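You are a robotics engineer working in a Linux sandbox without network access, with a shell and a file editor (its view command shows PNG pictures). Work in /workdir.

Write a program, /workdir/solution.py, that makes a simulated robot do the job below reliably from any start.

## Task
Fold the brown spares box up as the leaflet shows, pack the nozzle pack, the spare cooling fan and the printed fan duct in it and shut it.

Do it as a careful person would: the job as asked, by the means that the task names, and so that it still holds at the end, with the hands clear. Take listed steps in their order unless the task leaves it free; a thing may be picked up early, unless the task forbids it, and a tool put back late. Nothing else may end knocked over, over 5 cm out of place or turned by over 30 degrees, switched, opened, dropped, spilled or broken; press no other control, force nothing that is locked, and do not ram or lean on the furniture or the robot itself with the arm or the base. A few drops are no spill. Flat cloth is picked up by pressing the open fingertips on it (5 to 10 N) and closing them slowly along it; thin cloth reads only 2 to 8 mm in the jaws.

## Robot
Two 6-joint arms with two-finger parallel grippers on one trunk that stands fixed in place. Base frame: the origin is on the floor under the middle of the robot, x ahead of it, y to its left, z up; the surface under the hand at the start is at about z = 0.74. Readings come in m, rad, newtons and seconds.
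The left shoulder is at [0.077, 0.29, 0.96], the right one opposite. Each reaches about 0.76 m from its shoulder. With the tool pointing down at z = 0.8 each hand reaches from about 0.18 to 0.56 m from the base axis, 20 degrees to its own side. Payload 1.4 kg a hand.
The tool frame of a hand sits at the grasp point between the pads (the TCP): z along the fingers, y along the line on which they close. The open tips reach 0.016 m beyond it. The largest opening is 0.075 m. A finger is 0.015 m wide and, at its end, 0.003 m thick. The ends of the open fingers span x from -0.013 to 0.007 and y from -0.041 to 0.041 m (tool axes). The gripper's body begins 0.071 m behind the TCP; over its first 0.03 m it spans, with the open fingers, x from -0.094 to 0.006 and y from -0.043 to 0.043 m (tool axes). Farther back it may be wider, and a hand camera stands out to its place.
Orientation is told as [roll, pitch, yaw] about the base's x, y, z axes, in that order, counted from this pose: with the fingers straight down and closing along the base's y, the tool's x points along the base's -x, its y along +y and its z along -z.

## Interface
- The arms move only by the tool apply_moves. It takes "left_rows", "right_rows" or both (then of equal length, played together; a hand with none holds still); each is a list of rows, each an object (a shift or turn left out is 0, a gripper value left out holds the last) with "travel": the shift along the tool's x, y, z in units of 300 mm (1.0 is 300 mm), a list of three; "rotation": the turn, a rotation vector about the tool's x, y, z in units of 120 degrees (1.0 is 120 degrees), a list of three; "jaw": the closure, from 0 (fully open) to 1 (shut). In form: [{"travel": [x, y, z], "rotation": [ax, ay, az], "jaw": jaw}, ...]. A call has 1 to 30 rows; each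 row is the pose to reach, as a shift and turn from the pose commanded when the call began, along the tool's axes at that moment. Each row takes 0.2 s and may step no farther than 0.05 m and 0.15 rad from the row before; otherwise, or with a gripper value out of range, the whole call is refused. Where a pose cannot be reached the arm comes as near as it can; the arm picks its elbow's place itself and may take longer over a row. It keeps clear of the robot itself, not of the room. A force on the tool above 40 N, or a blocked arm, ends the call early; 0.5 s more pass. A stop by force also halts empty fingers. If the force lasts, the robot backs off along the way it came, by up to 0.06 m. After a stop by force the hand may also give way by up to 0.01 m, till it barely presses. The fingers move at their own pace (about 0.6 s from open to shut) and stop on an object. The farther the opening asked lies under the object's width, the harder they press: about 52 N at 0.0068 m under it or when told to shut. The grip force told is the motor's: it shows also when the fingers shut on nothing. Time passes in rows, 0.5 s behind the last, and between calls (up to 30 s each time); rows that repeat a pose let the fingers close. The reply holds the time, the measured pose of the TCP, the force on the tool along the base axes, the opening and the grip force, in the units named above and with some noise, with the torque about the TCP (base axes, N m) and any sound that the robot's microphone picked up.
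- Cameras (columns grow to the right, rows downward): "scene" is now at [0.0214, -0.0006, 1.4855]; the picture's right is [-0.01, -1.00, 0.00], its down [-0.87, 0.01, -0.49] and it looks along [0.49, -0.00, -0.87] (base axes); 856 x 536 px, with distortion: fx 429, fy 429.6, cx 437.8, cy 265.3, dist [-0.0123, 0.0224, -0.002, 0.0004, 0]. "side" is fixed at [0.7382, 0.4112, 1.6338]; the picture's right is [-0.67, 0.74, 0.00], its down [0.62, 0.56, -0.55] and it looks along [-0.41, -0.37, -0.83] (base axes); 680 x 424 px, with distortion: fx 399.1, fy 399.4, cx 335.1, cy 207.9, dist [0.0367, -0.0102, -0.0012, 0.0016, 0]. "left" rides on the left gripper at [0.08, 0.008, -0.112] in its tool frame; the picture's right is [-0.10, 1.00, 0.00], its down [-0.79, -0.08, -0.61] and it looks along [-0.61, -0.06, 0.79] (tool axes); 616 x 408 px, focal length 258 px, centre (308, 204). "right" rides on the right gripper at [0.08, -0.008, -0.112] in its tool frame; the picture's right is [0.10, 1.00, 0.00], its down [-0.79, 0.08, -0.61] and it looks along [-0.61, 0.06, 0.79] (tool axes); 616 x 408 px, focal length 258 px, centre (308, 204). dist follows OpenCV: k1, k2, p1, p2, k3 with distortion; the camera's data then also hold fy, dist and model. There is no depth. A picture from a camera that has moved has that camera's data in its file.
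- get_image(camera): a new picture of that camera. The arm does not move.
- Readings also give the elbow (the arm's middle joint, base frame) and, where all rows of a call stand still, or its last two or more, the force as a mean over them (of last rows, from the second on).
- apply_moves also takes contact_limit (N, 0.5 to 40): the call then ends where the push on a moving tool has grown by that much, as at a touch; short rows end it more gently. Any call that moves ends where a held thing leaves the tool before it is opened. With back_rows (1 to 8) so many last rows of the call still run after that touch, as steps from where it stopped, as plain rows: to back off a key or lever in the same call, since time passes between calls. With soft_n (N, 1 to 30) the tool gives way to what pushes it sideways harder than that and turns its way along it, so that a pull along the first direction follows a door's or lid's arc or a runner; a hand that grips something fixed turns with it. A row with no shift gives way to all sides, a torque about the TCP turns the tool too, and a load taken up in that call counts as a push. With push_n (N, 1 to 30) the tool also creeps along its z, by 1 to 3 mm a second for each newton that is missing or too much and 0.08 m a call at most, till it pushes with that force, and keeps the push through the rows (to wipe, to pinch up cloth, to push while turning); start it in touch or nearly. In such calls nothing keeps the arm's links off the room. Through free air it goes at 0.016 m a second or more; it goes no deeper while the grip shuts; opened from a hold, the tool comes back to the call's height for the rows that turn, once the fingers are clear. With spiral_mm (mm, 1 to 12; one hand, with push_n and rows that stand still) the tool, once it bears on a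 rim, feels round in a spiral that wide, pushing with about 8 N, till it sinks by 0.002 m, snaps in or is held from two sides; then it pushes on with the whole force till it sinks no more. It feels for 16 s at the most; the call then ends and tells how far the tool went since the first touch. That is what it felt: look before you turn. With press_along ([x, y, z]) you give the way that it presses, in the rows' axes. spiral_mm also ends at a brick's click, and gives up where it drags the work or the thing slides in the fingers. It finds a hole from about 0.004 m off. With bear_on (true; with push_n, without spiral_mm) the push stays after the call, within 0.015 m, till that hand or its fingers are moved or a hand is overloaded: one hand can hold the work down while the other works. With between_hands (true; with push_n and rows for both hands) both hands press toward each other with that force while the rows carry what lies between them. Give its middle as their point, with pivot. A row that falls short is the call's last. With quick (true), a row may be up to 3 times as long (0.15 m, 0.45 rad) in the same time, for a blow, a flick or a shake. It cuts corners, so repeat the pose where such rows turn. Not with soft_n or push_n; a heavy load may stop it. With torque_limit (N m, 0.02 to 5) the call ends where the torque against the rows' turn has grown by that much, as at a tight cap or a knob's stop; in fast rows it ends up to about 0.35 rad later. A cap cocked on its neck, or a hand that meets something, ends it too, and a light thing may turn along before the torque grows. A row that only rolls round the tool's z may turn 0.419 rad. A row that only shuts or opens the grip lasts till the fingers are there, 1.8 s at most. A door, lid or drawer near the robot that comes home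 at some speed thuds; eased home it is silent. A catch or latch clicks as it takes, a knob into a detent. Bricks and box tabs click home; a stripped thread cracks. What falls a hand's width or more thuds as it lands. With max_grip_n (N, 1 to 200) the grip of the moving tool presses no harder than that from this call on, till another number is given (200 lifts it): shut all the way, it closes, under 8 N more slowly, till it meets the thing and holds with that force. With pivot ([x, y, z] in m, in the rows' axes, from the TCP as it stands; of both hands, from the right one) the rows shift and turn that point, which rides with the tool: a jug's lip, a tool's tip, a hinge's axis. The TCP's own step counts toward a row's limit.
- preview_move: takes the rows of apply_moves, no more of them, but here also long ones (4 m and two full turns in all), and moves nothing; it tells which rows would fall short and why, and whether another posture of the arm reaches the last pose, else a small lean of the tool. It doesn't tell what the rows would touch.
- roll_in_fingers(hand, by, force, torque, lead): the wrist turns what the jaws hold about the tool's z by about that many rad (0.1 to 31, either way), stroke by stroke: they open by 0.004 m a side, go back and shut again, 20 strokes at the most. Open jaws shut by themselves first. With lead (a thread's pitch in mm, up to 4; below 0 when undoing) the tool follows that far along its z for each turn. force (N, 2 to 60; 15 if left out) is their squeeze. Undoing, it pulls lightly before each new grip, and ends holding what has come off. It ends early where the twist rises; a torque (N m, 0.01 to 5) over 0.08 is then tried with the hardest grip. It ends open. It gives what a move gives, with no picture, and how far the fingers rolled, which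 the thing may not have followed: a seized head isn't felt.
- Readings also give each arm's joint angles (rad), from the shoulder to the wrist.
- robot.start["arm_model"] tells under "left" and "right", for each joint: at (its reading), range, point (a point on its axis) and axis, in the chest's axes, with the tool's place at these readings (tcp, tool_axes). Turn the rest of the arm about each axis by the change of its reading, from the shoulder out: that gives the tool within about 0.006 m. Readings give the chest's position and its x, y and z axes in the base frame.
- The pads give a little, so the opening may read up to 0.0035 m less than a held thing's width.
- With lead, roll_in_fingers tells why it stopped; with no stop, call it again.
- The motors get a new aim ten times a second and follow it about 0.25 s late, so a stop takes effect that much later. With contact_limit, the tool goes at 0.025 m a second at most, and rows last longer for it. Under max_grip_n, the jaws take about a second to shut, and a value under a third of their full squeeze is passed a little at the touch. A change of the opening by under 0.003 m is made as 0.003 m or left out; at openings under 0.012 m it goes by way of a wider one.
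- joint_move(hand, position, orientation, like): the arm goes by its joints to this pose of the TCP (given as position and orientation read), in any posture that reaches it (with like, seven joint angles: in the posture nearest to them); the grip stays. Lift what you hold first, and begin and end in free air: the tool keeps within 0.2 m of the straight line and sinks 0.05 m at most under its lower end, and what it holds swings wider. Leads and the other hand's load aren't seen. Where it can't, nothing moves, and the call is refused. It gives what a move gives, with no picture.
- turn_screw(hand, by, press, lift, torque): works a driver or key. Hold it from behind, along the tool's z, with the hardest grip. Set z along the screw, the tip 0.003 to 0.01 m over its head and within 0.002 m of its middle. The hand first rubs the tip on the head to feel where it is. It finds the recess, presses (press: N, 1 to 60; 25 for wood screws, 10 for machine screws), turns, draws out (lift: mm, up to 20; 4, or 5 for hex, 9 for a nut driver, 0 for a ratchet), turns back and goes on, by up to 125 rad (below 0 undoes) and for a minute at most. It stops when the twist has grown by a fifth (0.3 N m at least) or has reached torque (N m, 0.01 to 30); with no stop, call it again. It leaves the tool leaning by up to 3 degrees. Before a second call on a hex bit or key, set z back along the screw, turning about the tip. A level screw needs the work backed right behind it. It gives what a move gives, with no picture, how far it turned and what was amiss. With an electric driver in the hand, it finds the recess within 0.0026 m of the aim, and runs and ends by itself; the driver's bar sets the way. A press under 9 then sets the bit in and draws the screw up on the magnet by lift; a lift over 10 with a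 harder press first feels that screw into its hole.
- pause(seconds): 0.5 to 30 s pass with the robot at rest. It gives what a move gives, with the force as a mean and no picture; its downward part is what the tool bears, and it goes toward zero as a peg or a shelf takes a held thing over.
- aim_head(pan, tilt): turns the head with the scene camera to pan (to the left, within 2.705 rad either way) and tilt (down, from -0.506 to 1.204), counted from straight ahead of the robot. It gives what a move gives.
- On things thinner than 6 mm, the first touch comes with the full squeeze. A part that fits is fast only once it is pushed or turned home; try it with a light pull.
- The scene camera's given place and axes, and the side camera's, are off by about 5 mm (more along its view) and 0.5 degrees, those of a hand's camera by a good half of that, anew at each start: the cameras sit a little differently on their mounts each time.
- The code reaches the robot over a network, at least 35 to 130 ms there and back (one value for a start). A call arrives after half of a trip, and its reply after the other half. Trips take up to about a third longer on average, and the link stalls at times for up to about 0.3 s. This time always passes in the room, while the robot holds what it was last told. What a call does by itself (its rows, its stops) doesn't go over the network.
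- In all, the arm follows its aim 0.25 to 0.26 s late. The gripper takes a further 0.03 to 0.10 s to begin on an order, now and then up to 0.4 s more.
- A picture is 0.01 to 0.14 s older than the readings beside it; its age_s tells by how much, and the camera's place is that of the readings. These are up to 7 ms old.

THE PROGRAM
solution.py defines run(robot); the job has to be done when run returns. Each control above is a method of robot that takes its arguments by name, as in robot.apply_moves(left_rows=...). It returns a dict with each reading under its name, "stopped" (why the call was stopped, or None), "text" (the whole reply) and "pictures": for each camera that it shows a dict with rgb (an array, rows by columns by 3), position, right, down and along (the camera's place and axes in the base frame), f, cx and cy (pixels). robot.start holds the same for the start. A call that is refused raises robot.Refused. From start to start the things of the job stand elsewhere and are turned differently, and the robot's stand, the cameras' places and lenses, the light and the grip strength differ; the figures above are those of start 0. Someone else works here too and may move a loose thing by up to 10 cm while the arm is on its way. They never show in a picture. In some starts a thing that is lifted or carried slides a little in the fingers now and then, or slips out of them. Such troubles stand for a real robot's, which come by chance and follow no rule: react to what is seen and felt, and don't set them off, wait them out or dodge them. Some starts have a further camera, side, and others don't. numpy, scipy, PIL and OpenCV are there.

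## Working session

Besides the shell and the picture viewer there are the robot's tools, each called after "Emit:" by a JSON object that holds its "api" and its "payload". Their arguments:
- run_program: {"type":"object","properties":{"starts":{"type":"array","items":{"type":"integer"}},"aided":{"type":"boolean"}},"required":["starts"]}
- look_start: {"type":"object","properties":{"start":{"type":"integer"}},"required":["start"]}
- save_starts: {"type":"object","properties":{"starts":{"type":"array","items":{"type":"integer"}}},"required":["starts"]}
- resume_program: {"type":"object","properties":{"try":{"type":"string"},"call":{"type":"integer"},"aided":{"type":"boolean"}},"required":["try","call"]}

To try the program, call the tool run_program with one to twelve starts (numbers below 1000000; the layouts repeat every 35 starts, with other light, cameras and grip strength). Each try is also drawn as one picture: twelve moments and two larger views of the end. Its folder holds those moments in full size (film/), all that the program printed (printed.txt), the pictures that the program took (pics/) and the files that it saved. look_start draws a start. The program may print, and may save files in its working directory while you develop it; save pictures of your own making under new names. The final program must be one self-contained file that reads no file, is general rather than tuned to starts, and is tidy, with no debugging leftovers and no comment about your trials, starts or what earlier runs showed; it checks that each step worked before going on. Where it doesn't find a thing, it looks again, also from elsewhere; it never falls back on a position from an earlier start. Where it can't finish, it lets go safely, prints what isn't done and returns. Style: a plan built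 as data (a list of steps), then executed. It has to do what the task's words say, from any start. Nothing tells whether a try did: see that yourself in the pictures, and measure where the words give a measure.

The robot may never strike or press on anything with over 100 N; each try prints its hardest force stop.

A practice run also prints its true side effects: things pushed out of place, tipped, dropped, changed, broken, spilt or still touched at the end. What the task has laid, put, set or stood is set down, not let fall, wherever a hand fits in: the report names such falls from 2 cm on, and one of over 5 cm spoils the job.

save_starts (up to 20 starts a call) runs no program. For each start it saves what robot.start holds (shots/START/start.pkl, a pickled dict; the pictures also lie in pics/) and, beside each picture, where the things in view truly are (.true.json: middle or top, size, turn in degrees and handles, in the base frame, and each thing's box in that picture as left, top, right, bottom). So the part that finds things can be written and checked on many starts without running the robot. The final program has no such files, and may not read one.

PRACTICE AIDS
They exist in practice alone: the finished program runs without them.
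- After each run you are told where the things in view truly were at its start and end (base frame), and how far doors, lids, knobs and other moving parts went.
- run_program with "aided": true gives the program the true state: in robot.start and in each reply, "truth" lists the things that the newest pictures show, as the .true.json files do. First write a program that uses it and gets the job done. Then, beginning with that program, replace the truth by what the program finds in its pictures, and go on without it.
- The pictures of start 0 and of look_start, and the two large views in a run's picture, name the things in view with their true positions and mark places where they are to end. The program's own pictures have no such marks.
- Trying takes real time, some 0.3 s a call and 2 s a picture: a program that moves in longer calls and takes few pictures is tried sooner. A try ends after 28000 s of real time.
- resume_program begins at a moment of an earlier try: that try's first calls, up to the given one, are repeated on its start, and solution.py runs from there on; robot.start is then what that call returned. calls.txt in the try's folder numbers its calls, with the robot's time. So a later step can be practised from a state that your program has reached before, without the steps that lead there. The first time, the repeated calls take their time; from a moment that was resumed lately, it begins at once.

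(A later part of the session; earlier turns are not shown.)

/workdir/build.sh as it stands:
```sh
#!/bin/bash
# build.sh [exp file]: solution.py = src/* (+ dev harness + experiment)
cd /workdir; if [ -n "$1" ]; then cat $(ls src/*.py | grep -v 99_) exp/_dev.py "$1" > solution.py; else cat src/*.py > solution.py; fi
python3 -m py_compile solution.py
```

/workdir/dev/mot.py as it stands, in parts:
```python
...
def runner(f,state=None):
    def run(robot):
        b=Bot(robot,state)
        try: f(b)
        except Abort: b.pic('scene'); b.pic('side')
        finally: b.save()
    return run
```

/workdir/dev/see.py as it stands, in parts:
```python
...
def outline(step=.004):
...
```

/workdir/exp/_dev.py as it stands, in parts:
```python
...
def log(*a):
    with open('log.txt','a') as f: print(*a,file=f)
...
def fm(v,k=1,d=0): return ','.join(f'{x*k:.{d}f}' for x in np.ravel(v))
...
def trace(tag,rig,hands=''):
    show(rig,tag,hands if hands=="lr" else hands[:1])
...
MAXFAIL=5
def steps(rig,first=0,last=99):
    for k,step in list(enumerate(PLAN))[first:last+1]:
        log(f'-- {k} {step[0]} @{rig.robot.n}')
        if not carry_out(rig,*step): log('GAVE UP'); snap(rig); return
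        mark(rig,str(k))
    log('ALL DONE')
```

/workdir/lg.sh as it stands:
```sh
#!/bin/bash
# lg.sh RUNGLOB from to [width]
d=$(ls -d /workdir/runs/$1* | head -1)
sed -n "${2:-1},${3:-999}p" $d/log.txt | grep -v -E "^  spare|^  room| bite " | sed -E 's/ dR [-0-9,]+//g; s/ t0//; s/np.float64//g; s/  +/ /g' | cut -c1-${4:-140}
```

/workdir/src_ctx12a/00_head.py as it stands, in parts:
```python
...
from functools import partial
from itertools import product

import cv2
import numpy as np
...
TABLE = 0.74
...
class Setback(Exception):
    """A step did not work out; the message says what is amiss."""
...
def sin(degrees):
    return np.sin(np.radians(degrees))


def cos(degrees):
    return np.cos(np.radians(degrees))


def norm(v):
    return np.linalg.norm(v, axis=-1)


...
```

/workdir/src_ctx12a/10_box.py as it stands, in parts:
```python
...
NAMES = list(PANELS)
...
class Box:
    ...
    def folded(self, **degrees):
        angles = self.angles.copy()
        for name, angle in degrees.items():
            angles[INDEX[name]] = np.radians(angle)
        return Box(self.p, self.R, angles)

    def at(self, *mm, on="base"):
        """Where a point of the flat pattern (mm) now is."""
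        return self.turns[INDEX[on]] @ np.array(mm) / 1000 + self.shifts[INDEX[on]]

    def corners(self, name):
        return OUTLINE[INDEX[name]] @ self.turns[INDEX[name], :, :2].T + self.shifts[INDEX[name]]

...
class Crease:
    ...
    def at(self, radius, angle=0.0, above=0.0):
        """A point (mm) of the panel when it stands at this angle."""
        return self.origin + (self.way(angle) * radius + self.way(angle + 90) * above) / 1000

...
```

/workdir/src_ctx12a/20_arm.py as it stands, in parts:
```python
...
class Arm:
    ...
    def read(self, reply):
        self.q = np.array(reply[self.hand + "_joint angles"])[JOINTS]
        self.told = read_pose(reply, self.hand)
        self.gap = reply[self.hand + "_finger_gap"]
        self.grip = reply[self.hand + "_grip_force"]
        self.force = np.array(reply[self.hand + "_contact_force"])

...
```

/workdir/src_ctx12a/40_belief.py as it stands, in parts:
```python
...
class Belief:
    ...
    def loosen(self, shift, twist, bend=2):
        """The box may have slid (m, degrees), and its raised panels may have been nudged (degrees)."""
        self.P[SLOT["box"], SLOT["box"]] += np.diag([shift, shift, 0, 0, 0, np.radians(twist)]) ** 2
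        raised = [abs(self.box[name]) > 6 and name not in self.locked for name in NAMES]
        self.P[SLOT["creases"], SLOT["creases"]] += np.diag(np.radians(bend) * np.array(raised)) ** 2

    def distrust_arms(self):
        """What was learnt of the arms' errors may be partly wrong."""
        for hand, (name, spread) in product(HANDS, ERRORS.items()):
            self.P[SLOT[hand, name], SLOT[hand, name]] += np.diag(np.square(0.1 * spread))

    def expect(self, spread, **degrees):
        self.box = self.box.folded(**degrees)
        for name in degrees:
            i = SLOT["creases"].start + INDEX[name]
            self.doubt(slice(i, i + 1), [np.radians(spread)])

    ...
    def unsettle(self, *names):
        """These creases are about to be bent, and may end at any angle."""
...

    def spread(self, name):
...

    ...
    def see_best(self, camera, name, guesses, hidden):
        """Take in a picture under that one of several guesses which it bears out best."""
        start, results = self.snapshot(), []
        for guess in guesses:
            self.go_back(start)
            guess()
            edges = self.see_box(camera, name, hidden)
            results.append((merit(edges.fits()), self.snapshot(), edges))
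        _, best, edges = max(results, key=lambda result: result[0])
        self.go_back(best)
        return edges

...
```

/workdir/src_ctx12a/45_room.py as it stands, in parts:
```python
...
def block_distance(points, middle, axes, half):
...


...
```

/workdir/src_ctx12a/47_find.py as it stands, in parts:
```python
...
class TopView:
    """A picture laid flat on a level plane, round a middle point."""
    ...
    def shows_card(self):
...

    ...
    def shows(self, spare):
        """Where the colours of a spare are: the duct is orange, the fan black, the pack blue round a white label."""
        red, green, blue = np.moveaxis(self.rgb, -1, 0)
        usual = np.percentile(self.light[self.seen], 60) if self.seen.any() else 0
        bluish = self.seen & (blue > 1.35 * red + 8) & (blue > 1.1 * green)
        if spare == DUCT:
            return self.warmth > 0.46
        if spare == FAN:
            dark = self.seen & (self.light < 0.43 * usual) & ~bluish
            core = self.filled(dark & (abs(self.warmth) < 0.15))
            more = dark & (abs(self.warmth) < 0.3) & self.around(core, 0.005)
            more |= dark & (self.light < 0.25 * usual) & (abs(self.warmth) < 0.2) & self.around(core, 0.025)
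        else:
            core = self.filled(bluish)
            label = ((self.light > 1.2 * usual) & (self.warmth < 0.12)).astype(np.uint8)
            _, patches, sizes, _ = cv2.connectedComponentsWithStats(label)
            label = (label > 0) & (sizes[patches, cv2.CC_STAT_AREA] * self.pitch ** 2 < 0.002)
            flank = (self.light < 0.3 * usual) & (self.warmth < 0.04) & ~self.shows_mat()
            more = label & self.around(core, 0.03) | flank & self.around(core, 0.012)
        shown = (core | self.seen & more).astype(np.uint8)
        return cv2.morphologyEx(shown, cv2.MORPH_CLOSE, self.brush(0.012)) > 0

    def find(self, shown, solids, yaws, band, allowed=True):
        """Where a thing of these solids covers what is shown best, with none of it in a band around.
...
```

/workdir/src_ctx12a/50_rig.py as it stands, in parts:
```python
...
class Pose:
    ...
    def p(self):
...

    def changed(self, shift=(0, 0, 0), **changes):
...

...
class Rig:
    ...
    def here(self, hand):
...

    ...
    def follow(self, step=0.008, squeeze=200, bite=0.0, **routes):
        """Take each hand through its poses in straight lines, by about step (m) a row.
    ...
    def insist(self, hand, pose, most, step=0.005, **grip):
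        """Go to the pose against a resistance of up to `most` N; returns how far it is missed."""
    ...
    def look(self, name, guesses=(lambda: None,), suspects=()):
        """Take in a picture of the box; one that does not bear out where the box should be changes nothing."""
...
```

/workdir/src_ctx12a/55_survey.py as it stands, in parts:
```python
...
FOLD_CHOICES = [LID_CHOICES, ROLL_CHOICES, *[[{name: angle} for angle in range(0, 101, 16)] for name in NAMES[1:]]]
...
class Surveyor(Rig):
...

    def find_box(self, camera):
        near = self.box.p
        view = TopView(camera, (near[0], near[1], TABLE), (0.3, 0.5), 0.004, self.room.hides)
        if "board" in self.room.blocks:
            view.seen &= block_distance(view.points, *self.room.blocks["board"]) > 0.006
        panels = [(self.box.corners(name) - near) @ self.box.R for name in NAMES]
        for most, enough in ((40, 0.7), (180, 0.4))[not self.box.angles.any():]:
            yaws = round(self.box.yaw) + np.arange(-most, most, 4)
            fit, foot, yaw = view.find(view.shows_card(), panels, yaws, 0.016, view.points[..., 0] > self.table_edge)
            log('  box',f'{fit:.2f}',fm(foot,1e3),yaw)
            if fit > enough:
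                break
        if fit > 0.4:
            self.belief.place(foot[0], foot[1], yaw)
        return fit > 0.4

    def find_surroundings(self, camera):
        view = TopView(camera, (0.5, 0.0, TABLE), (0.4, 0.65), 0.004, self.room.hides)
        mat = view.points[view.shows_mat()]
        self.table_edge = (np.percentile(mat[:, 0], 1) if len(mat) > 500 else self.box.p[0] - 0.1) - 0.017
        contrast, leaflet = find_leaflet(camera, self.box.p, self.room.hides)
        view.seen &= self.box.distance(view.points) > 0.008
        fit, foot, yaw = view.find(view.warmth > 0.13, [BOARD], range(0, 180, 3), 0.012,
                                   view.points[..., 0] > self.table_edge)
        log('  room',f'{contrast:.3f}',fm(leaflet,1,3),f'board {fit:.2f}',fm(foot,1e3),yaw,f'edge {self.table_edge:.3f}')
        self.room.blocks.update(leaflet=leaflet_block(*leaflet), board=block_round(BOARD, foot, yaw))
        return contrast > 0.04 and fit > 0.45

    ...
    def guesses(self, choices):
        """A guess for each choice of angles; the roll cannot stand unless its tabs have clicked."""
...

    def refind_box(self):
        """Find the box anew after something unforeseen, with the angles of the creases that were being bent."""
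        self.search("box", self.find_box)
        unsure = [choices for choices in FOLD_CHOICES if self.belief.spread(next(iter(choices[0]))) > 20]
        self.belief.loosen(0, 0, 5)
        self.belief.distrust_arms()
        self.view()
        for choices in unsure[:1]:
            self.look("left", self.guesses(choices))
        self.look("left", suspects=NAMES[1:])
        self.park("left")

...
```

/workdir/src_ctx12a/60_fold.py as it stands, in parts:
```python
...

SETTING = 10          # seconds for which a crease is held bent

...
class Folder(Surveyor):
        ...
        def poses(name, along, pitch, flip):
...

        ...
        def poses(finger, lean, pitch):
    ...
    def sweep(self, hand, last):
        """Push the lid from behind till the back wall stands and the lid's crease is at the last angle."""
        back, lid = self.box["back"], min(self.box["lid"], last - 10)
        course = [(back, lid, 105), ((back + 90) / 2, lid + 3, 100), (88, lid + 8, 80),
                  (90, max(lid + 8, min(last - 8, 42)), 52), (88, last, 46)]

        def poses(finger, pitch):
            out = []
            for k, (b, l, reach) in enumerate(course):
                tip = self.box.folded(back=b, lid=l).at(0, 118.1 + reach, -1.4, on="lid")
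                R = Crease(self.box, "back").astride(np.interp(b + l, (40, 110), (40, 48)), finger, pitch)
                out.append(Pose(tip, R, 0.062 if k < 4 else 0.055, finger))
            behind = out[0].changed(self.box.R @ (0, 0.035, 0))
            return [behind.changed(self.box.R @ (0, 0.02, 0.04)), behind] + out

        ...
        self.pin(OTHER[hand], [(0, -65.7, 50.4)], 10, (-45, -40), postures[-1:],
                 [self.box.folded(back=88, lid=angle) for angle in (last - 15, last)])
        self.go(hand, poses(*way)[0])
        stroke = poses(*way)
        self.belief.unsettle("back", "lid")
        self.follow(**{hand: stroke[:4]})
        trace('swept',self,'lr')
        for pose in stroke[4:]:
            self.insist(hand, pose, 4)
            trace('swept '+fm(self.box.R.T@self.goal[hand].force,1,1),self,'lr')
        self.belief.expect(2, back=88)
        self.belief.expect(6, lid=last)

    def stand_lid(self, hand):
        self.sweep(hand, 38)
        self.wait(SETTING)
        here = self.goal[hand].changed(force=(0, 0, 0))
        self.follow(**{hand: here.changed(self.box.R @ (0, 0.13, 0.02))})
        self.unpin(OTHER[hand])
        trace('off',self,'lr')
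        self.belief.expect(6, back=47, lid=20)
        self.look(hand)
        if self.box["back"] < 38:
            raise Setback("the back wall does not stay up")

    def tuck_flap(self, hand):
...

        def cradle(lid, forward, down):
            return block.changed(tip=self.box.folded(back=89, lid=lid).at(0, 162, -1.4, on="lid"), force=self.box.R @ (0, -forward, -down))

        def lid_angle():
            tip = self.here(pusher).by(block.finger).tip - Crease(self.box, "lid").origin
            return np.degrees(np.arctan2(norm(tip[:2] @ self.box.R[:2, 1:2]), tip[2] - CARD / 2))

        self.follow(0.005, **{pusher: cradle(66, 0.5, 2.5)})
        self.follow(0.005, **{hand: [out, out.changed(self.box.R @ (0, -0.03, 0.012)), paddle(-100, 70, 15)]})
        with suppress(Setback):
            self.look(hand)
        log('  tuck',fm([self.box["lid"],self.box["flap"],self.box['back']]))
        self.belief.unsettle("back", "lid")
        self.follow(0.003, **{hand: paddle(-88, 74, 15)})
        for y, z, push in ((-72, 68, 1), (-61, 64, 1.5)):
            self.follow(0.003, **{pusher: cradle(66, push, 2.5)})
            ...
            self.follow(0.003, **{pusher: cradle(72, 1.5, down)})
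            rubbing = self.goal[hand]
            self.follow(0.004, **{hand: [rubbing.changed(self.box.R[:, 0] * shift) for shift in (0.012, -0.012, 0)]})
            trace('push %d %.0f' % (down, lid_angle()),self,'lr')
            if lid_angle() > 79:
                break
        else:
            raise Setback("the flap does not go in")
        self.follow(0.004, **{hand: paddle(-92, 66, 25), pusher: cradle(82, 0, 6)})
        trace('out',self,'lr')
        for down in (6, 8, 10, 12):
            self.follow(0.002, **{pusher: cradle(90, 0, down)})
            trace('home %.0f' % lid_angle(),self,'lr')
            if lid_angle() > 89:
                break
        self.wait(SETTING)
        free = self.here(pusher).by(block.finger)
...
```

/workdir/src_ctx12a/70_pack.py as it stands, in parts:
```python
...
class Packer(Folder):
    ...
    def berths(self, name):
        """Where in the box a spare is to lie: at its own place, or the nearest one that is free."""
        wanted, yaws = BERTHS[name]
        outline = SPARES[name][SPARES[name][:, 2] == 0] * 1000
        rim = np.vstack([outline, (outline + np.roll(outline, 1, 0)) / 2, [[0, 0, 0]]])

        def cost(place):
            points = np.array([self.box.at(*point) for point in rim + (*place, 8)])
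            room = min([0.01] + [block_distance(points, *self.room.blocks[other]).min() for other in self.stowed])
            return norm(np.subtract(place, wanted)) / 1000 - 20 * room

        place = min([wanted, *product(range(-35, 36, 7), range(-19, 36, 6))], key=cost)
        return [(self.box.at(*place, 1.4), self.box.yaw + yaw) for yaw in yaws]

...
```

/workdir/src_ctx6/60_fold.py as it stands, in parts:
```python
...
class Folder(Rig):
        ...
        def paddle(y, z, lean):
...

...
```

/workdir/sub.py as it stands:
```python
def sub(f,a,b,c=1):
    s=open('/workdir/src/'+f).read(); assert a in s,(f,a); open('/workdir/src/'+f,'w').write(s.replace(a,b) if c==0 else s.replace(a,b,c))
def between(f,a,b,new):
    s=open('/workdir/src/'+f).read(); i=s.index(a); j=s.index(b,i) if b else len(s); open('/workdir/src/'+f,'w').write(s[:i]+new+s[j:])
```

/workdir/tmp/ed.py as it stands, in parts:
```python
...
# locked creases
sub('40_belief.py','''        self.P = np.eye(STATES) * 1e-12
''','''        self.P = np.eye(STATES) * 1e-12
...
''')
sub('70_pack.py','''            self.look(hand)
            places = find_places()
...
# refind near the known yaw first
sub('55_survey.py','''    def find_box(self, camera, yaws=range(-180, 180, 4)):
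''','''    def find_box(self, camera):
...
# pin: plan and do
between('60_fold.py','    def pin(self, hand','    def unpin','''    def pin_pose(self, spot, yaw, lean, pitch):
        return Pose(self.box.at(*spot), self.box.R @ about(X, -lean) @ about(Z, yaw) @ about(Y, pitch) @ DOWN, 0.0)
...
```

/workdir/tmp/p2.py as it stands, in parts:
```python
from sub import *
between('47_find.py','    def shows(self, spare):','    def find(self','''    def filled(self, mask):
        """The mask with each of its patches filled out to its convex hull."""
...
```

```bash
cd /workdir && cat > tmp/p1.py <<'EOF'
from sub import *
sub('47_find.py','return self.warmth > 0.46','return self.warmth > 0.36')
# recovery
between('55_survey.py','    def find_box(self, camera):','    def find_surroundings','''    def unsure(self):
        """The choices of angles for the creases that were being bent when last seen."""
        return next((choices for choices in FOLD_CHOICES if self.belief.spread(next(iter(choices[0]))) > 20), [{}])

    def find_box(self, camera):
        box = self.box
        view = TopView(camera, (*box.p[:2], TABLE), (0.3, 0.5), 0.004, self.room.hides)
        if "board" in self.room.blocks:
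            view.seen &= block_distance(view.points, *self.room.blocks["board"]) > 0.006
        card, on_table = view.shows_card(), view.points[..., 0] > self.table_edge
        shapes = [[(box.folded(**choice).corners(name) - box.p) @ box.R for name in NAMES] for choice in self.unsure()]
        for most in (40,) if self.belief.locked else (40, 180) if box.angles.any() else (180,):
            yaws = round(box.yaw) + np.arange(-most, most, 4)
            fit, foot, yaw = max((view.find(card, shape, yaws, 0.016, on_table) for shape in shapes), key=itemgetter(0))
            log('  box',f'{fit:.2f}',fm(foot,1e3),yaw)
            if fit > 0.7:
                break
        if fit > 0.4:
            self.belief.place(foot[0], foot[1], yaw)
        return fit > 0.4

''')
between('55_survey.py','        unsure = [choices for choices in FOLD_CHOICES','        self.look("left", suspects','''        self.belief.loosen(0, 0, 5)
        self.belief.distrust_arms()
        self.view()
        self.look("left", self.guesses(self.unsure()))
''')
sub('00_head.py','from itertools import product\n','from itertools import product\nfrom operator import itemgetter\n')
sub('40_belief.py','key=lambda result: result[0]','key=itemgetter(0)')
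# berths
sub('70_pack.py','room = min([0.01] +','room = min([0.007] +')
sub('70_pack.py','        place = min([wanted, *product(range(-35, 36, 7), range(-19, 36, 6))], key=cost)\n','''        length, width = outline.max(0)[:2]
        place = min([wanted, *product(np.linspace(length - 55, 55 - length, 9), np.linspace(width - 45, 35, 11))], key=cost)
''')
sub('60_fold.py','''        self.belief.expect(6, back=47, lid=20)
        self.look(hand)''','''        self.belief.expect(6, back=47, lid=20)
        self.view(hand)
        self.look(hand)''')
between('60_fold.py','        self.follow(0.005, **{pusher: cradle(66, 0.5, 2.5)})','        self.follow(0.004, **{hand: paddle(-92, 66, 25)','''        def feed(firmness):
            """Push the edge in, hold it there with this force (N) to spare, and tell whether the lid then goes down."""
            self.follow(0.003, **{pusher: cradle(66, 0.5, 2.5), hand: paddle(-88, 74, 15)})
            for y, z, push in ((-72, 68, 1), (-61, 64, 1.5)):
                self.follow(0.003, **{pusher: cradle(66, push, 2.5)})
                self.insist(hand, paddle(y, z, 17), 5, 0.003)
                trace('flap '+fm(self.box.R.T@self.goal[hand].force,1,1),self,'lr')
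            self.insist(hand, paddle(-60, 57, 17), 5, 0.003)
            trace('low '+fm(self.box.R.T@self.goal[hand].force,1,1),self,'lr')
            rubbing = self.goal[hand].changed(force=self.goal[hand].force + firmness * self.box.R[:, 1])
            for down in (5, 7, 9, 12, 15, 18):
                self.follow(0.003, **{pusher: cradle(72, 1.5, down), hand: rubbing})
                self.follow(0.004, **{hand: [rubbing.changed(self.box.R[:, 0] * by) for by in (0.012, -0.012, 0)]})
                trace('push %d %.0f' % (down, lid_angle()),self,'lr')
                if lid_angle() > 79:
                    return True
            self.follow(0.003, **{pusher: cradle(56, 0.5, 1)})
            self.follow(0.003, **{hand: paddle(-100, 70, 15)})
            trace('back',self,'lr')
            return False

        self.follow(0.005, **{pusher: cradle(66, 0.5, 2.5)})
        self.follow(0.005, **{hand: [out, out.changed(self.box.R @ (0, -0.03, 0.012)), paddle(-100, 70, 15)]})
        with suppress(Setback):
            self.look(hand)
        log('  tuck',fm([self.box["lid"],self.box["flap"],self.box['back']]))
        self.belief.unsettle("back", "lid")
        if not any(feed(firmness) for firmness in FIRM):
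            raise Setback("the flap does not go in")
''')
sub('60_fold.py','SETTING = 10 ','FIRM = (1, 2, 3)\nSETTING = 10 ')
EOF
python3 -c "import sys; sys.path.insert(0,'.'); exec(open('tmp/p1.py').read())" && ./build.sh exp/e8.py && time python3 tmp/h3.py "[62,70,71,72,73,74,75,77,78,81,82,83,84,86,90,93,94,95,97,98]"
```

```text
62 pack 0.66 2mm 1  fan 0.65 2mm 1 duct 0.92 3mm 1
70 pack 0.71 5mm 13  fan 0.80 11mm 3 duct 0.93 8mm 1
71 pack 0.68 14mm -15  fan 0.71 12mm -15 duct 0.94 10mm 1
72 pack 0.67 3mm 4  fan 0.72 6mm 0 duct 0.90 6mm 0
73 pack 0.65 7mm 7  fan 0.74 11mm -9 duct 0.94 8mm -1
74 pack 0.72 6mm 7  fan 0.76 3mm 13 duct 0.92 4mm -1
75 pack 0.70 8mm -18  fan 0.77 7mm -12 duct 0.92 8mm 2
77 pack 0.75 5mm -14  fan 0.77 4mm -6 duct 0.95 4mm 2
78 pack 0.77 11mm 6  fan 0.83 8mm 4 duct 0.92 10mm -2
81 --  fan 0.74 6mm -9 --
82 pack 0.68 12mm 20  fan 0.77 11mm 8 duct 0.92 10mm 0
83 --  fan 0.67 9mm -7 --
84 pack 0.69 8mm -14 -- duct 0.93 6mm -2
86 pack 0.85 11mm 3 -- --
90 pack 0.64 10mm 3 -- --
93 pack 0.69 7mm 9  fan 0.77 2mm -1 duct 0.93 4mm 1
94 pack 0.67 4mm -18  fan 0.70 6mm -14 duct 0.94 7mm -2
95 pack 0.71 14mm -15  fan 0.73 9mm -11 duct 0.94 12mm 1
97 -- -- --
98 -- -- --
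real	0m14.459s
user	0m23.300s
sys	0m1.018s
```

```bash
cd /workdir && cat > exp/r.py <<'EOF'
class F:
    L=[(-1.5,),(-1.5,1,2)]
    def __iter__(s): return iter(s.L.pop(0) if s.L else (1,2,3))
FIRM=F()
run=runner(lambda rig:steps(rig,28),'074_start60:27')
EOF
./build.sh exp/r.py
```

```text
(no output)
```

Emit:
{"api": "resume_program", "payload": {"try": "074_start60", "call": 461, "aided": true}}

```text
start 60: the program ran to its end; ended at 2142 s after 426 calls; force stops 1, the hardest at 43 N; side effects: spares box lid is still touched; picture: runs/076_start60/film.png
truly, at the start (base frame, m): brown spares box middle [0.459, 0.149, 0.741], turned 28.0 degrees; nozzle pack middle [0.705, -0.222, 0.758], turned -93.0 degrees; brown spares box inside top [0.459, 0.15, 0.743], turned 28.0 degrees; spare cooling fan middle [0.535, -0.211, 0.759], turned -93.0 degrees; printed fan duct middle [0.62, -0.217, 0.759], turned -93.0 degrees; brown spares box left side middle [0.361, 0.097, 0.741], turned to 0.0 degrees (shut 90.0, open 0.0); brown spares box left back ear middle [0.318, 0.18, 0.741], turned to 0.0 degrees (shut 90.0, open 0.0); brown spares box left front ear middle [0.405, 0.013, 0.741], turned to -0.0 degrees (shut 90.0, open 0.0); brown spares box left lid wing middle [0.285, 0.266, 0.741], turned to 0.0 degrees (shut 90.0, open 0.0); brown spares box back wall middle [0.416, 0.232, 0.741], turned to -0.0 degrees (shut 90.0, open 0.0); brown spares box front wall middle [0.503, 0.065, 0.741], turned to -0.0 degrees (shut 90.0, open 0.0); brown spares box wall top middle [0.516, 0.041, 0.741], turned to -0.0 degrees (shut 90.0, open 0.0); brown spares box inner wall middle [0.528, 0.016, 0.741], turned to -0.0 degrees (shut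 90.0, open 0.0); brown spares box lid middle [0.375, 0.31, 0.741], turned to -0.0 degrees (shut 90.0, open 0.0); brown spares box right side middle [0.558, 0.2, 0.741], turned to -0.0 degrees (shut 90.0, open 0.0); brown spares box lid flap middle [0.336, 0.385, 0.741], turned to 0.0 degrees (shut 90.0, open 0.0)
truly, at the end (base frame, m): brown spares box middle [0.424, 0.106, 0.741], turned 5.0 degrees; nozzle pack middle [0.459, 0.083, 0.752], turned 4.0 degrees; brown spares box inside top [0.424, 0.108, 0.743], turned 5.0 degrees; spare cooling fan middle [0.454, 0.129, 0.753], turned 0.0 degrees; printed fan duct middle [0.388, 0.123, 0.753], turned 6.0 degrees; brown spares box lid flap middle [0.43, 0.034, 0.793], turned to 40.8 degrees (shut 90.0, open 0.0); brown spares box wall top middle [0.429, 0.04, 0.79], turned to 90.9 degrees (shut 90.0, open 0.0); brown spares box lid middle [0.423, 0.114, 0.797], turned to 86.7 degrees (shut 90.0, open 0.0); brown spares box back wall middle [0.418, 0.176, 0.766], turned to 87.0 degrees (shut 90.0, open 0.0); brown spares box front wall middle [0.429, 0.037, 0.766], turned to 89.4 degrees (shut 90.0, open 0.0); brown spares box inner wall middle [0.429, 0.044, 0.766], turned to 88.2 degrees (shut 90.0, open 0.0); brown spares box right back ear middle [0.477, 0.176, 0.765], turned to 90.0 degrees (shut 90.0, open 0.0); brown spares box left back ear middle [0.36, 0.167, 0.765], turned to 90.0 degrees (shut 90.0, open 0.0); brown spares box left front ear middle [0.373, 0.036, 0.765], turned to 89.6 degrees (shut 90.0, open 0.0); brown spares box right front ear middle [0.486, 0.045, 0.765], turned to 89.6 degrees (shut 90.0, open 0.0); brown spares box right lid wing middle [0.502, 0.116, 0.78], turned to 98.6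 degrees (shut 90.0, open 0.0)
truly, parts that move: brown spares box left side turns from 90 (shut) to 0 (open) degrees: 0 at the start, 0 to 140.6 on the way, 91.5 at the end; brown spares box left back ear turns from 90 (shut) to 0 (open) degrees: 0 at the start, -13.3 to 153.9 on the way, 90 at the end; brown spares box left front ear turns from 90 (shut) to 0 (open) degrees: -0 at the start, -13.3 to 154.6 on the way, 89.6 at the end; brown spares box left lid wing turns from 90 (shut) to 0 (open) degrees: 0 at the start, 0 to 167.1 on the way, 98.8 at the end; brown spares box back wall turns from 90 (shut) to 0 (open) degrees: -0 at the start, -1.5 to 90.6 on the way, 87 at the end; brown spares box front wall turns from 90 (shut) to 0 (open) degrees: -0 at the start, -0.1 to 90.6 on the way, 89.4 at the end; brown spares box wall top turns from 90 (shut) to 0 (open) degrees: -0 at the start, -0.2 to 94 on the way, 90.9 at the end; brown spares box inner wall turns from 90 (shut) to 0 (open) degrees: -0 at the start, -0 to 154.9 on the way, 88.2 at the end
shut the lid: the flap does not go in
shut the lid: the flap does not go in
shut the lid: the flap does not go in
shut the lid: the flap does not go in
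shut the lid: the flap does not go in
```

```bash
cd /workdir && ./lg.sh 076_start60 8 62 175
```

```text
472 swept -0.4,-1.2,-2.0 l:1,35,90 e 1,-1,1 F 1,1,2 g63/0 | r:3,-65,51 e 3,1,0 F 2,0,11 g0/0 | box -5,-0,-0 y0 lid=43
474 swept 0.2,-2.3,-3.2 l:-1,31,71 e -1,1,0 F -1,2,5 g54/1 | r:3,-65,51 e 3,1,0 F 1,0,12 g0/0 | box -5,-0,-0 y0 lid=64
 paddle {'pitch': 0}
 look 477 r 166/293 1,-2,1 [0/0] bearL=99/91
 tuck 64,58,91
483 flap -0.5,1.7,0.7 l:-1,30,69 e -1,-0,1 F 1,2,5 g54/1 | r:1,-75,65 e 1,-3,-3 F -8,-7,-3 g0/0 | box -4,-1,-0 y0 flap=78
487 flap -0.8,2.9,1.0 l:-1,30,71 e -1,-1,2 F 0,4,5 g54/1 | r:0,-60,62 e 0,1,-2 F -10,-10,-2 g0/0 | box -5,-2,-0 y0 flap=104
491 low -0.8,1.9,0.8 l:-1,31,69 e -1,0,0 F 0,3,4 g54/1 | r:1,-60,58 e 1,0,1 F 5,1,-1 g0/0 | box -5,-2,-0 y-1 lid=67
493 push 5 68 l:-2,30,66 e -2,1,1 F 0,2,7 g54/2 | r:-5,-70,53 e -5,-10,-4 F -9,-7,-2 g0/0 | box -5,-2,-0 y-1 flap=90 lid=70
495 push 7 70 l:-2,30,64 e -2,1,-0 F 1,2,8 g54/2 | r:-7,-70,57 e -7,-10,-0 F -5,-4,-1 g0/0 | box -6,-2,-0 y-1 flap=87 lid=72
497 push 9 69 l:-1,30,65 e -1,1,0 F 0,2,10 g54/2 | r:-9,-70,58 e -9,-10,1 F -7,-6,1 g0/0 | box -6,-2,-0 y-1 
499 push 12 70 l:-2,30,64 e -2,1,-0 F 0,2,14 g54/3 | r:-8,-70,58 e -8,-10,1 F -10,-8,0 g0/0 | box -6,-2,-0 y-1 
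501 push 15 70 l:-1,29,65 e -1,0,0 F -1,2,17 g55/5 | r:-7,-70,59 e -7,-10,2 F -6,-4,1 g0/0 | box -6,-2,-0 y-1 
503 push 18 69 l:-2,29,65 e -2,0,1 F -1,2,20 g55/6 | r:-9,-70,59 e -9,-10,2 F -5,-4,0 g0/0 | box -6,-2,-0 y-1 flap=84
505 back l:-1,34,72 e -1,-1,-3 F -1,-0,-1 g54/1 | r:-0,-97,68 e -0,3,-2 F 9,6,-1 g0/0 | box -5,0,-0 y-1 back=85 flap=63 lid=68
!! SETBACK the flap does not go in tuck_flap < shut_lid
505 at l:-1,34,72 e -1,-1,-3 F -1,-0,-1 g54/1 | r:-0,-97,68 e -0,3,-2 F 9,6,-1 g0/0 | box -5,0,-0 y-1 
 box 0.78 417,128,740 4
 look 513 l 385/491 2,-1,-0 [1/1] bearL=103/90
 look 514 l 377/488 -0,0,0 [1/1] bearL=103/90
 sweep (-1, -15) 0.5813865858430891
 pin ((0, -65.7, 50.4), 0, -45, 0) 0.38
 look 518 r 381/547 -1,1,1 [27/37] 
519 pinned r:1,-66,52 e 1,-0,2 F 1,1,11 g0/40 | box -4,-0,1 y1 back=51 lid=43
521 swept l:2,44,137 e 2,2,1 F 4,1,-1 g63/0 | r:0,-66,52 e 0,-1,1 F 1,0,11 g0/40 | box -4,-0,-0 y1 lid=50 back=68
523 swept 0.9,-2.3,-3.1 l:2,6,108 e 2,-5,6 F -1,-0,3 g63/0 | r:0,-66,52 e 0,-1,1 F 1,1,11 g0/40 | box -4,-0,-0 y1 lid=67 back=84 wingR=97
524 swept 0.9,-2.3,-3.1 l:2,13,104 e 2,-17,21 F -1,-1,8 g62/0 | r:0,-66,52 e 0,-0,1 F 1,0,11 g0/40 | box -4,-0,-0 y1 lid=73 bearR=89 bearL=89
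525 swept 0.9,-2.3,-3.1 l:4,15,102 e 4,-15,32 F 1,1,13 g57/0 | r:0,-66,52 e 0,-0,1 F 1,-0,10 g0/39 | box -4,-0,-0 y1 lid=67 back=90
 paddle {'pitch': 0}
 look 528 r 100/286 3,-1,0 [0/0] bearL=103/89 lid=69/85 flap=63/53
 tuck 66,63,88
531 flap 0.0,0.0,0.0 l:3,16,96 e 3,-15,27 F -0,-0,10 g56/0 | r:1,-73,68 e 1,-1,-0 F 2,2,0 g0/40 | box -4,-0,-0 y1 flap=53 lid=85 back=87
534 flap -0.1,0.4,-0.3 l:4,16,97 e 4,-15,28 F -1,0,10 g56/0 | r:-0,-59,64 e -0,2,-0 F -9,-7,-0 g0/40 | box -4,-0,-0 y1 
538 low 0.2,1.0,-2.3 l:4,16,96 e 4,-15,27 F -1,-0,7 g56/0 | r:-0,-60,60 e -0,0,3 F 0,-0,5 g0/40 | box -4,-0,-0 y1 flap=39 lid=88
540 push 5 52 l:3,14,95 e 3,-15,31 F -3,1,15 g55/0 | r:-2,-67,54 e -2,-7,-3 F -4,-3,3 g0/40 | box -4,-0,-0 y1 flap=32 back=89
542 push 7 51 l:4,15,95 e 4,-14,31 F -2,-0,17 g55/0 | r:-0,-69,53 e -0,-9,-4 F -10,-6,2 g0/41 | box -4,-0,-0 y1 flap=35
544 push 9 51 l:4,14,96 e 4,-15,32 F -2,-0,20 g55/0 | r:-2,-72,51 e -2,-12,-6 F -10,-5,2 g0/40 | box -4,-0,-0 y1 lid=86
546 push 12 51 l:4,14,96 e 4,-15,32 F -0,0,23 g54/0 | r:-1,-71,52 e -1,-11,-5 F -6,-3,2 g0/40 | box -4,-0,-0 y1 
548 push 15 52 l:2,15,95 e 2,-14,30 F -2,-0,25 g54/0 | r:-1,-71,51 e -1,-11,-6 F -5,-3,2 g0/40 | box -4,-0,-0 y-0 
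550 push 18 54 l:0,14,92 e 0,-15,28 F 0,-0,27 g54/0 | r:-2,-70,52 e -2,-10,-5 F -8,-6,1 g0/40 | box -4,-0,-0 y-0 
552 back l:4,21,95 e 4,-14,20 F 1,-1,3 g56/0 | r:-2,-99,66 e -2,1,-4 F -1,-0,-1 g0/41 | box -4,1,-0 y-0 flap=46
555 flap 0.0,0.0,0.0 l:4,19,95 e 4,-11,26 F -1,1,12 g55/0 | r:2,-72,68 e 2,-0,0 F 8,4,0 g0/40 | box -4,1,-0 y-0 lid=84
558 flap 0.2,-0.1,0.0 l:5,19,95 e 5,-12,26 F -1,1,10 g56/0 | r:1,-60,65 e 1,1,1 F -3,-3,1 g0/40 | box -4,1,-0 y-0 
561 low 0.1,0.5,-1.2 l:5,19,95 e 5,-12,26 F -0,1,9 g56/0 | r:1,-61,58 e 1,-1,1 F 2,1,4 g0/40 | box -4,1,-0 y-0 flap=38
563 push 5 49 l:5,19,95 e 5,-10,31 F -2,2,15 g55/0 | r:0,-57,58 e 0,3,1 F -6,-4,1 g0/40 | box -4,1,-0 y-0 
565 push 7 49 l:4,19,94 e 4,-10,30 F -2,1,18 g55/0 | r:-1,-58,58 e -1,2,1 F -4,-3,1 g0/40 | box -4,1,-0 y-0 flap=36
567 push 9 49 l:4,19,95 e 4,-10,30 F -1,2,20 g55/0 | r:-2,-57,59 e -2,3,2 F -11,-8,2 g0/40 | box -4,1,-0 y-0 lid=86
569 push 12 49 l:5,19,95 e 5,-10,30 F -2,2,24 g55/0 | r:-3,-57,58 e -3,3,1 F -4,-3,2 g0/40 | box -3,1,-0 y-0 
571 push 15 50 l:4,19,94 e 4,-10,29 F -3,1,26 g54/0 | r:-1,-58,58 e -1,2,1 F -5,-3,1 g0/40 | box -3,1,-0 y-0 flap=34
573 push 18 53 l:1,18,90 e 1,-11,26 F -2,2,28 g54/0 | r:-1,-59,58 e -1,1,1 F -5,-4,1 g0/40 | box -3,1,-0 y-0 
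575 back l:5,23,94 e 5,-12,19 F -1,-0,5 g56/0 | r:-1,-102,69 e -1,-2,-1 F 3,2,0 g0/40 | box -3,1,-0 y-0 flap=49
580 flap -0.3,0.0,0.7 l:6,23,95 e 6,-8,26 F -2,2,11 g55/0 | r:-2,-73,68 e -2,-1,-0 F 1,-1,-2 g0/40 | box -3,1,-0 y-0 lid=84
582 flap -0.3,0.0,0.7 l:6,22,95 e 6,-9,26 F -2,3,10 g56/0 | r:-0,-62,65 e -0,-1,1 F 0,-2,-0 g0/40 | box -3,1,-0 y-0 
585 low -0.2,0.9,-1.4 l:6,22,95 e 6,-9,26 F -2,2,10 g56/0 | r:0,-61,58 e 0,-1,1 F -2,-4,3 g0/40 | box -3,-0,-0 y-0 flap=37 lid=85
```

```bash
cd /workdir && python3 - <<'EOF'
from sub import *
sub('60_fold.py','''                tip = self.box.folded(back=b, lid=l).at(0, 118.1 + reach, -1.4, on="lid")
''','''                reach = min(reach, (40 + 49 * cos(b)) / max(sin(b + l - 90), 0.1))    # the rear finger stays behind the box
                tip = self.box.folded(back=b, lid=l).at(0, 118.1 + reach, -1.4, on="lid")
''')
EOF
sed -i 's/^FIRM=F()/FIRM=F(); MAXFAIL=1/' exp/r.py; ./build.sh exp/r.py
```

```text
(no output)
```

Emit:
{"api": "resume_program", "payload": {"try": "074_start60", "call": 461, "aided": true}}

```text
start 60: the program ran to its end; ended at 1656 s after 147 calls; force stops 0; side effects: spares box lid is still touched; picture: runs/077_start60/film.png
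truly, at the start (base frame, m): brown spares box middle [0.459, 0.149, 0.741], turned 28.0 degrees; nozzle pack middle [0.705, -0.222, 0.758], turned -93.0 degrees; brown spares box inside top [0.459, 0.15, 0.743], turned 28.0 degrees; spare cooling fan middle [0.535, -0.211, 0.759], turned -93.0 degrees; printed fan duct middle [0.62, -0.217, 0.759], turned -93.0 degrees; brown spares box left side middle [0.361, 0.097, 0.741], turned to 0.0 degrees (shut 90.0, open 0.0); brown spares box left back ear middle [0.318, 0.18, 0.741], turned to 0.0 degrees (shut 90.0, open 0.0); brown spares box left front ear middle [0.405, 0.013, 0.741], turned to -0.0 degrees (shut 90.0, open 0.0); brown spares box left lid wing middle [0.285, 0.266, 0.741], turned to 0.0 degrees (shut 90.0, open 0.0); brown spares box back wall middle [0.416, 0.232, 0.741], turned to -0.0 degrees (shut 90.0, open 0.0); brown spares box front wall middle [0.503, 0.065, 0.741], turned to -0.0 degrees (shut 90.0, open 0.0); brown spares box wall top middle [0.516, 0.041, 0.741], turned to -0.0 degrees (shut 90.0, open 0.0); brown spares box inner wall middle [0.528, 0.016, 0.741], turned to -0.0 degrees (shut 90.0, open 0.0); brown spares box lid middle [0.375, 0.31, 0.741], turned to -0.0 degrees (shut 90.0, open 0.0); brown spares box right side middle [0.558, 0.2, 0.741], turned to -0.0 degrees (shut 90.0, open 0.0); brown spares box lid flap middle [0.336, 0.385, 0.741], turned to 0.0 degrees (shut 90.0, open 0.0)
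truly, at the end (base frame, m): brown spares box middle [0.412, 0.137, 0.741], turned 4.0 degrees; nozzle pack middle [0.447, 0.11, 0.752], turned 3.0 degrees; brown spares box inside top [0.411, 0.139, 0.743], turned 4.0 degrees; spare cooling fan middle [0.443, 0.166, 0.753], turned 4.0 degrees; printed fan duct middle [0.379, 0.159, 0.753], turned 2.0 degrees; brown spares box lid flap middle [0.416, 0.065, 0.791], turned to 45.4 degrees (shut 90.0, open 0.0); brown spares box wall top middle [0.416, 0.071, 0.79], turned to 91.9 degrees (shut 90.0, open 0.0); brown spares box lid middle [0.411, 0.144, 0.797], turned to 85.3 degrees (shut 90.0, open 0.0); brown spares box back wall middle [0.407, 0.207, 0.766], turned to 88.5 degrees (shut 90.0, open 0.0); brown spares box front wall middle [0.416, 0.068, 0.766], turned to 89.4 degrees (shut 90.0, open 0.0); brown spares box inner wall middle [0.416, 0.075, 0.766], turned to 87.3 degrees (shut 90.0, open 0.0); brown spares box left back ear middle [0.349, 0.199, 0.765], turned to 90.0 degrees (shut 90.0, open 0.0); brown spares box left lid wing middle [0.333, 0.133, 0.78], turned to 99.2 degrees (shut 90.0, open 0.0); brown spares box right lid wing middle [0.49, 0.144, 0.78], turned to 99.2 degrees (shut 90.0, open 0.0); brown spares box left side middle [0.326, 0.131, 0.766], turned to 91.5 degrees (shut 90.0, open 0.0); brown spares box right side middle [0.497, 0.143, 0.766], turned to 91.5 degrees (shut 90.0, open 0.0)
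truly, parts that move: brown spares box left side turns from 90 (shut) to 0 (open) degrees: 0 at the start, 0 to 91.6 on the way, 91.5 at the end; brown spares box left back ear turns from 90 (shut) to 0 (open) degrees: 0 at the start, 0 to 108 on the way, 90 at the end; brown spares box left front ear turns from 90 (shut) to 0 (open) degrees: -0 at the start, -0 to -0 on the way, -0 at the end; brown spares box left lid wing turns from 90 (shut) to 0 (open) degrees: 0 at the start, 0 to 105.8 on the way, 99.2 at the end; brown spares box back wall turns from 90 (shut) to 0 (open) degrees: -0 at the start, -0 to 90.5 on the way, 88.5 at the end; brown spares box front wall turns from 90 (shut) to 0 (open) degrees: -0 at the start, -0 to 89.6 on the way, 89.4 at the end; brown spares box wall top turns from 90 (shut) to 0 (open) degrees: -0 at the start, -0 to 92.1 on the way, 91.9 at the end; brown spares box inner wall turns from 90 (shut) to 0 (open) degrees: -0 at the start, -0 to 87.3 on the way, 87.3 at the end
shut the lid: the lid is not shut with its wings and flap inside
shut the lid: the flap does not go in
```

```bash
cd /workdir && ./lg.sh 077_start60 13 48 175
```

```text
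482 flap -0.4,1.9,0.3 l:-0,31,68 e -0,-0,-0 F 2,1,4 g54/1 | r:1,-74,64 e 1,-2,-4 F 4,1,-1 g0/0 | box -4,-1,-0 y0 flap=83 lid=66
486 flap -0.6,1.9,1.2 l:-0,30,69 e -0,-1,1 F -1,1,5 g54/1 | r:1,-61,63 e 1,-0,-1 F 1,-1,-2 g0/0 | box -5,-2,-0 y0 flap=101
490 low -0.6,1.7,0.4 l:-1,31,68 e -1,-0,-0 F -1,3,2 g54/0 | r:0,-59,58 e 0,1,1 F 4,2,1 g0/0 | box -5,-2,-0 y0 flap=105 lid=68
492 push 5 69 l:-1,31,65 e -1,2,1 F -1,2,6 g54/1 | r:-13,-69,51 e -13,-9,-6 F -12,-7,1 g0/0 | box -6,-1,-0 y0 flap=87 lid=72
494 push 7 69 l:-1,31,64 e -1,2,-0 F -1,2,8 g54/1 | r:-7,-73,51 e -7,-13,-6 F -6,-4,-0 g0/0 | box -6,-1,-0 y0 flap=85
496 push 9 69 l:-1,30,65 e -1,1,0 F -1,1,10 g54/2 | r:-7,-73,51 e -7,-13,-6 F -5,-4,-1 g0/0 | box -6,-1,-0 y0 
498 push 12 69 l:-1,30,65 e -1,1,0 F -1,1,12 g54/3 | r:-7,-74,52 e -7,-14,-5 F -6,-6,-1 g0/0 | box -6,-1,-0 y0 flap=83
500 push 15 70 l:-1,30,64 e -1,1,-1 F 1,2,15 g54/4 | r:-8,-73,56 e -8,-13,-1 F -5,-3,0 g0/0 | box -6,-1,-0 y0 flap=79 lid=74
502 push 18 82 l:-2,31,56 e -2,2,-9 F 3,-0,14 g55/4 | r:-5,-60,59 e -5,0,2 F -7,-4,-1 g0/0 | box -6,-1,-0 y0 back=87 flap=32 lid=88 bearL=89 bearR=89
503 out l:-2,29,54 e -2,2,-3 F -2,0,6 g54/2 | r:-1,-91,64 e -1,1,-2 F 3,2,-1 g0/0 | box -6,-1,-0 y0 back=89 flap=38 lid=86
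504 home 84 l:-2,30,54 e -2,4,3 F -3,2,11 g55/5 | r:-1,-91,64 e -1,1,-2 F 2,2,-0 g0/0 | box -6,-1,-0 y0 
505 home 84 l:-2,29,54 e -2,3,3 F -4,-0,12 g55/6 | r:-1,-91,64 e -1,1,-2 F 3,2,-1 g0/0 | box -6,-1,-0 y0 
506 home 83 l:-1,29,55 e -1,3,4 F -3,2,15 g55/6 | r:-1,-91,64 e -1,1,-2 F 2,1,-0 g0/0 | box -6,-1,-0 y0 flap=35
507 home 84 l:-2,28,55 e -2,2,4 F -1,1,16 g55/6 | r:-1,-91,64 e -1,1,-2 F 2,2,-0 g0/0 | box -6,-1,-0 y0 flap=32
509 off l:-1,79,94 e 1,1,-1 F 0,-1,-1 g75/0 | r:-1,-91,64 e -1,1,-2 F 3,2,-0 g0/0 | box -6,-6,-0 y0 lid=53 back=55 flap=49
 look 512 r 230/501 1,6,-1 [0/0] bearL=99/89 back=87/52 lid=91/51 flap=86/49
 outside 6515 87,91
!! SETBACK the lid is not shut with its wings and flap inside shut_lid
512 at l:-93,358,239 e -2,4,0 F 2,1,1 g75/0 | r:-111,-67,195 e -2,-3,-5 F 5,6,1 g75/0 | box -4,2,-0 y0 lid=51 back=52
 box 0.66 415,123,740 4
 look 519 l 388/494 -1,-12,0 [0/0] bearL=99/89
 look 520 l 380/491 0,0,0 [0/0] bearL=98/89
 sweep (-1, 0) 0.25516186400034857
 pin ((0, -65.7, 50.4), 0, -45, 0) 0.36
 look 524 r 344/505 2,-3,-0 [32/37] 
525 pinned r:-1,-64,51 e -1,2,1 F -0,-1,12 g0/0 | box -5,-0,-0 y0 
527 swept l:-1,33,128 e -1,3,1 F 2,2,1 g63/0 | r:-1,-64,51 e -1,2,1 F -2,-1,11 g0/0 | box -5,-0,1 y0 lid=59 back=66
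529 swept 0.4,-1.9,-3.5 l:-2,21,123 e -2,-9,46 F -3,6,16 g63/0 | r:-1,-64,51 e -1,2,1 F -2,-1,10 g0/0 | box -5,-0,-0 y0 wingL=106 wingR=106 back=72 bearL=105 bearR=106 sideL=9
530 swept 0.4,-1.9,-3.5 l:-1,21,122 e -1,-9,48 F -3,5,18 g62/0 | r:-1,-64,51 e -1,2,1 F -0,-1,11 g0/0 | box -5,-0,-0 y0 
531 swept 0.4,-1.9,-3.5 l:-1,22,116 e -1,-8,46 F 2,8,18 g54/0 | r:-1,-64,51 e -1,2,1 F -1,-3,11 g0/0 | box -5,-0,-0 y0 back=75 bearL=108 bearR=108
 paddle {'pitch': 0}
 look 534 r 106/300 -2,1,0 [0/0] bearL=94/106 bearR=92/106 back=90/77 lid=68/59
 tuck 66,49,88
537 flap 0.0,0.0,0.0 l:0,19,113 e 0,-12,44 F -1,2,15 g54/0 | r:-0,-70,68 e -0,2,0 F -3,-3,0 g0/0 | box -5,-0,-0 y0 back=80 bearL=104 bearR=105
542 flap -0.1,2.7,0.5 l:-0,18,112 e -0,-13,43 F -2,4,17 g54/0 | r:-0,-69,65 e -0,-8,1 F -12,-11,-1 g0/0 | box -5,-0,-0 y0 flap=51 bearL=97 bearR=97
```

```bash
cd /workdir && python3 - <<'EOF'
from sub import *
between('60_fold.py','        course = [(back, lid, 105)','        def poses(finger, pitch):','''        lever = np.interp(lid, (30, 45), (1, 0.4))      # a lid bent too far would catch its wings on the ears
        course = [(back, lid, 105 * lever), ((back + 90) / 2, lid + 3 * lever, 100 * lever),
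                  (88, lid + 8 * lever, 80 * lever), (90, max(lid + 8, min(last - 8, 42)), 52), (88, last, 46)]

''')
sub('60_fold.py','''            self.insist(hand, pose, 4)
            trace('swept '+fm(self.box.R.T@self.goal[hand].force,1,1),self,'lr')
''','''            miss = self.insist(hand, pose, 4)
            trace('swept '+fm(self.box.R.T@self.goal[hand].force,1,1),self,'lr')
            if norm(miss) > 0.018:
                raise Setback("the lid does not give way")
''')
sub('60_fold.py','''                if lid_angle() > 79:
                    return True
''','''                if lid_angle() > 79:
                    return True
                if (rubbing.tip - self.here(hand).tip) @ self.box.R[:, 1] > 0.008:
                    break
''')
EOF
cat > exp/r.py <<'EOF'
class F:
    L=[(-1.5,),(-1.5,1,2)]
    def __iter__(s): return iter(s.L.pop(0) if s.L else (1,2,3))
FIRM=F(); MAXFAIL=1
run=runner(lambda rig:steps(rig,28),'074_start60:27')
EOF
./build.sh exp/r.py
```

```text
(no output)
```

Emit:
{"api": "resume_program", "payload": {"try": "074_start60", "call": 461, "aided": true}}

```text
start 60: the program ran to its end; ended at 1565 s after 97 calls; force stops 0; side effects: none; picture: runs/078_start60/film.png
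truly, at the start (base frame, m): brown spares box middle [0.459, 0.149, 0.741], turned 28.0 degrees; nozzle pack middle [0.705, -0.222, 0.758], turned -93.0 degrees; brown spares box inside top [0.459, 0.15, 0.743], turned 28.0 degrees; spare cooling fan middle [0.535, -0.211, 0.759], turned -93.0 degrees; printed fan duct middle [0.62, -0.217, 0.759], turned -93.0 degrees; brown spares box left side middle [0.361, 0.097, 0.741], turned to 0.0 degrees (shut 90.0, open 0.0); brown spares box left back ear middle [0.318, 0.18, 0.741], turned to 0.0 degrees (shut 90.0, open 0.0); brown spares box left front ear middle [0.405, 0.013, 0.741], turned to -0.0 degrees (shut 90.0, open 0.0); brown spares box left lid wing middle [0.285, 0.266, 0.741], turned to 0.0 degrees (shut 90.0, open 0.0); brown spares box back wall middle [0.416, 0.232, 0.741], turned to -0.0 degrees (shut 90.0, open 0.0); brown spares box front wall middle [0.503, 0.065, 0.741], turned to -0.0 degrees (shut 90.0, open 0.0); brown spares box wall top middle [0.516, 0.041, 0.741], turned to -0.0 degrees (shut 90.0, open 0.0); brown spares box inner wall middle [0.528, 0.016, 0.741], turned to -0.0 degrees (shut 90.0, open 0.0); brown spares box lid middle [0.375, 0.31, 0.741], turned to -0.0 degrees (shut 90.0, open 0.0); brown spares box right side middle [0.558, 0.2, 0.741], turned to -0.0 degrees (shut 90.0, open 0.0); brown spares box lid flap middle [0.336, 0.385, 0.741], turned to 0.0 degrees (shut 90.0, open 0.0)
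truly, at the end (base frame, m): brown spares box middle [0.41, 0.131, 0.741], turned 6.0 degrees; nozzle pack middle [0.447, 0.105, 0.752], turned 5.0 degrees; brown spares box inside top [0.41, 0.132, 0.743], turned 6.0 degrees; spare cooling fan middle [0.439, 0.164, 0.753], turned 6.0 degrees; printed fan duct middle [0.376, 0.153, 0.753], turned 4.0 degrees; brown spares box left back ear middle [0.345, 0.19, 0.766], turned to 89.6 degrees (shut 90.0, open 0.0); brown spares box back wall middle [0.403, 0.2, 0.766], turned to 87.7 degrees (shut 90.0, open 0.0); brown spares box lid middle [0.409, 0.138, 0.788], turned to 95.0 degrees (shut 90.0, open 0.0); brown spares box left lid wing middle [0.331, 0.128, 0.769], turned to 99.0 degrees (shut 90.0, open 0.0); brown spares box left side middle [0.324, 0.122, 0.766], turned to 89.7 degrees (shut 90.0, open 0.0)
truly, parts that move: brown spares box left side turns from 90 (shut) to 0 (open) degrees: 0 at the start, 0 to 89.7 on the way, 89.7 at the end; brown spares box left back ear turns from 90 (shut) to 0 (open) degrees: 0 at the start, 0 to 91 on the way, 89.6 at the end; brown spares box left front ear turns from 90 (shut) to 0 (open) degrees: -0 at the start, -0 to -0 on the way, -0 at the end; brown spares box left lid wing turns from 90 (shut) to 0 (open) degrees: 0 at the start, 0 to 99.7 on the way, 99 at the end; brown spares box back wall turns from 90 (shut) to 0 (open) degrees: -0 at the start, -0 to 90.5 on the way, 87.7 at the end; brown spares box front wall turns from 90 (shut) to 0 (open) degrees: -0 at the start, -0 to 89.5 on the way, 89.4 at the end; brown spares box wall top turns from 90 (shut) to 0 (open) degrees: -0 at the start, -0 to 92.1 on the way, 91.8 at the end; brown spares box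 inner wall turns from 90 (shut) to 0 (open) degrees: -0 at the start, -0 to 87.3 on the way, 87.3 at the end
shut the lid: the flap does not go in
```

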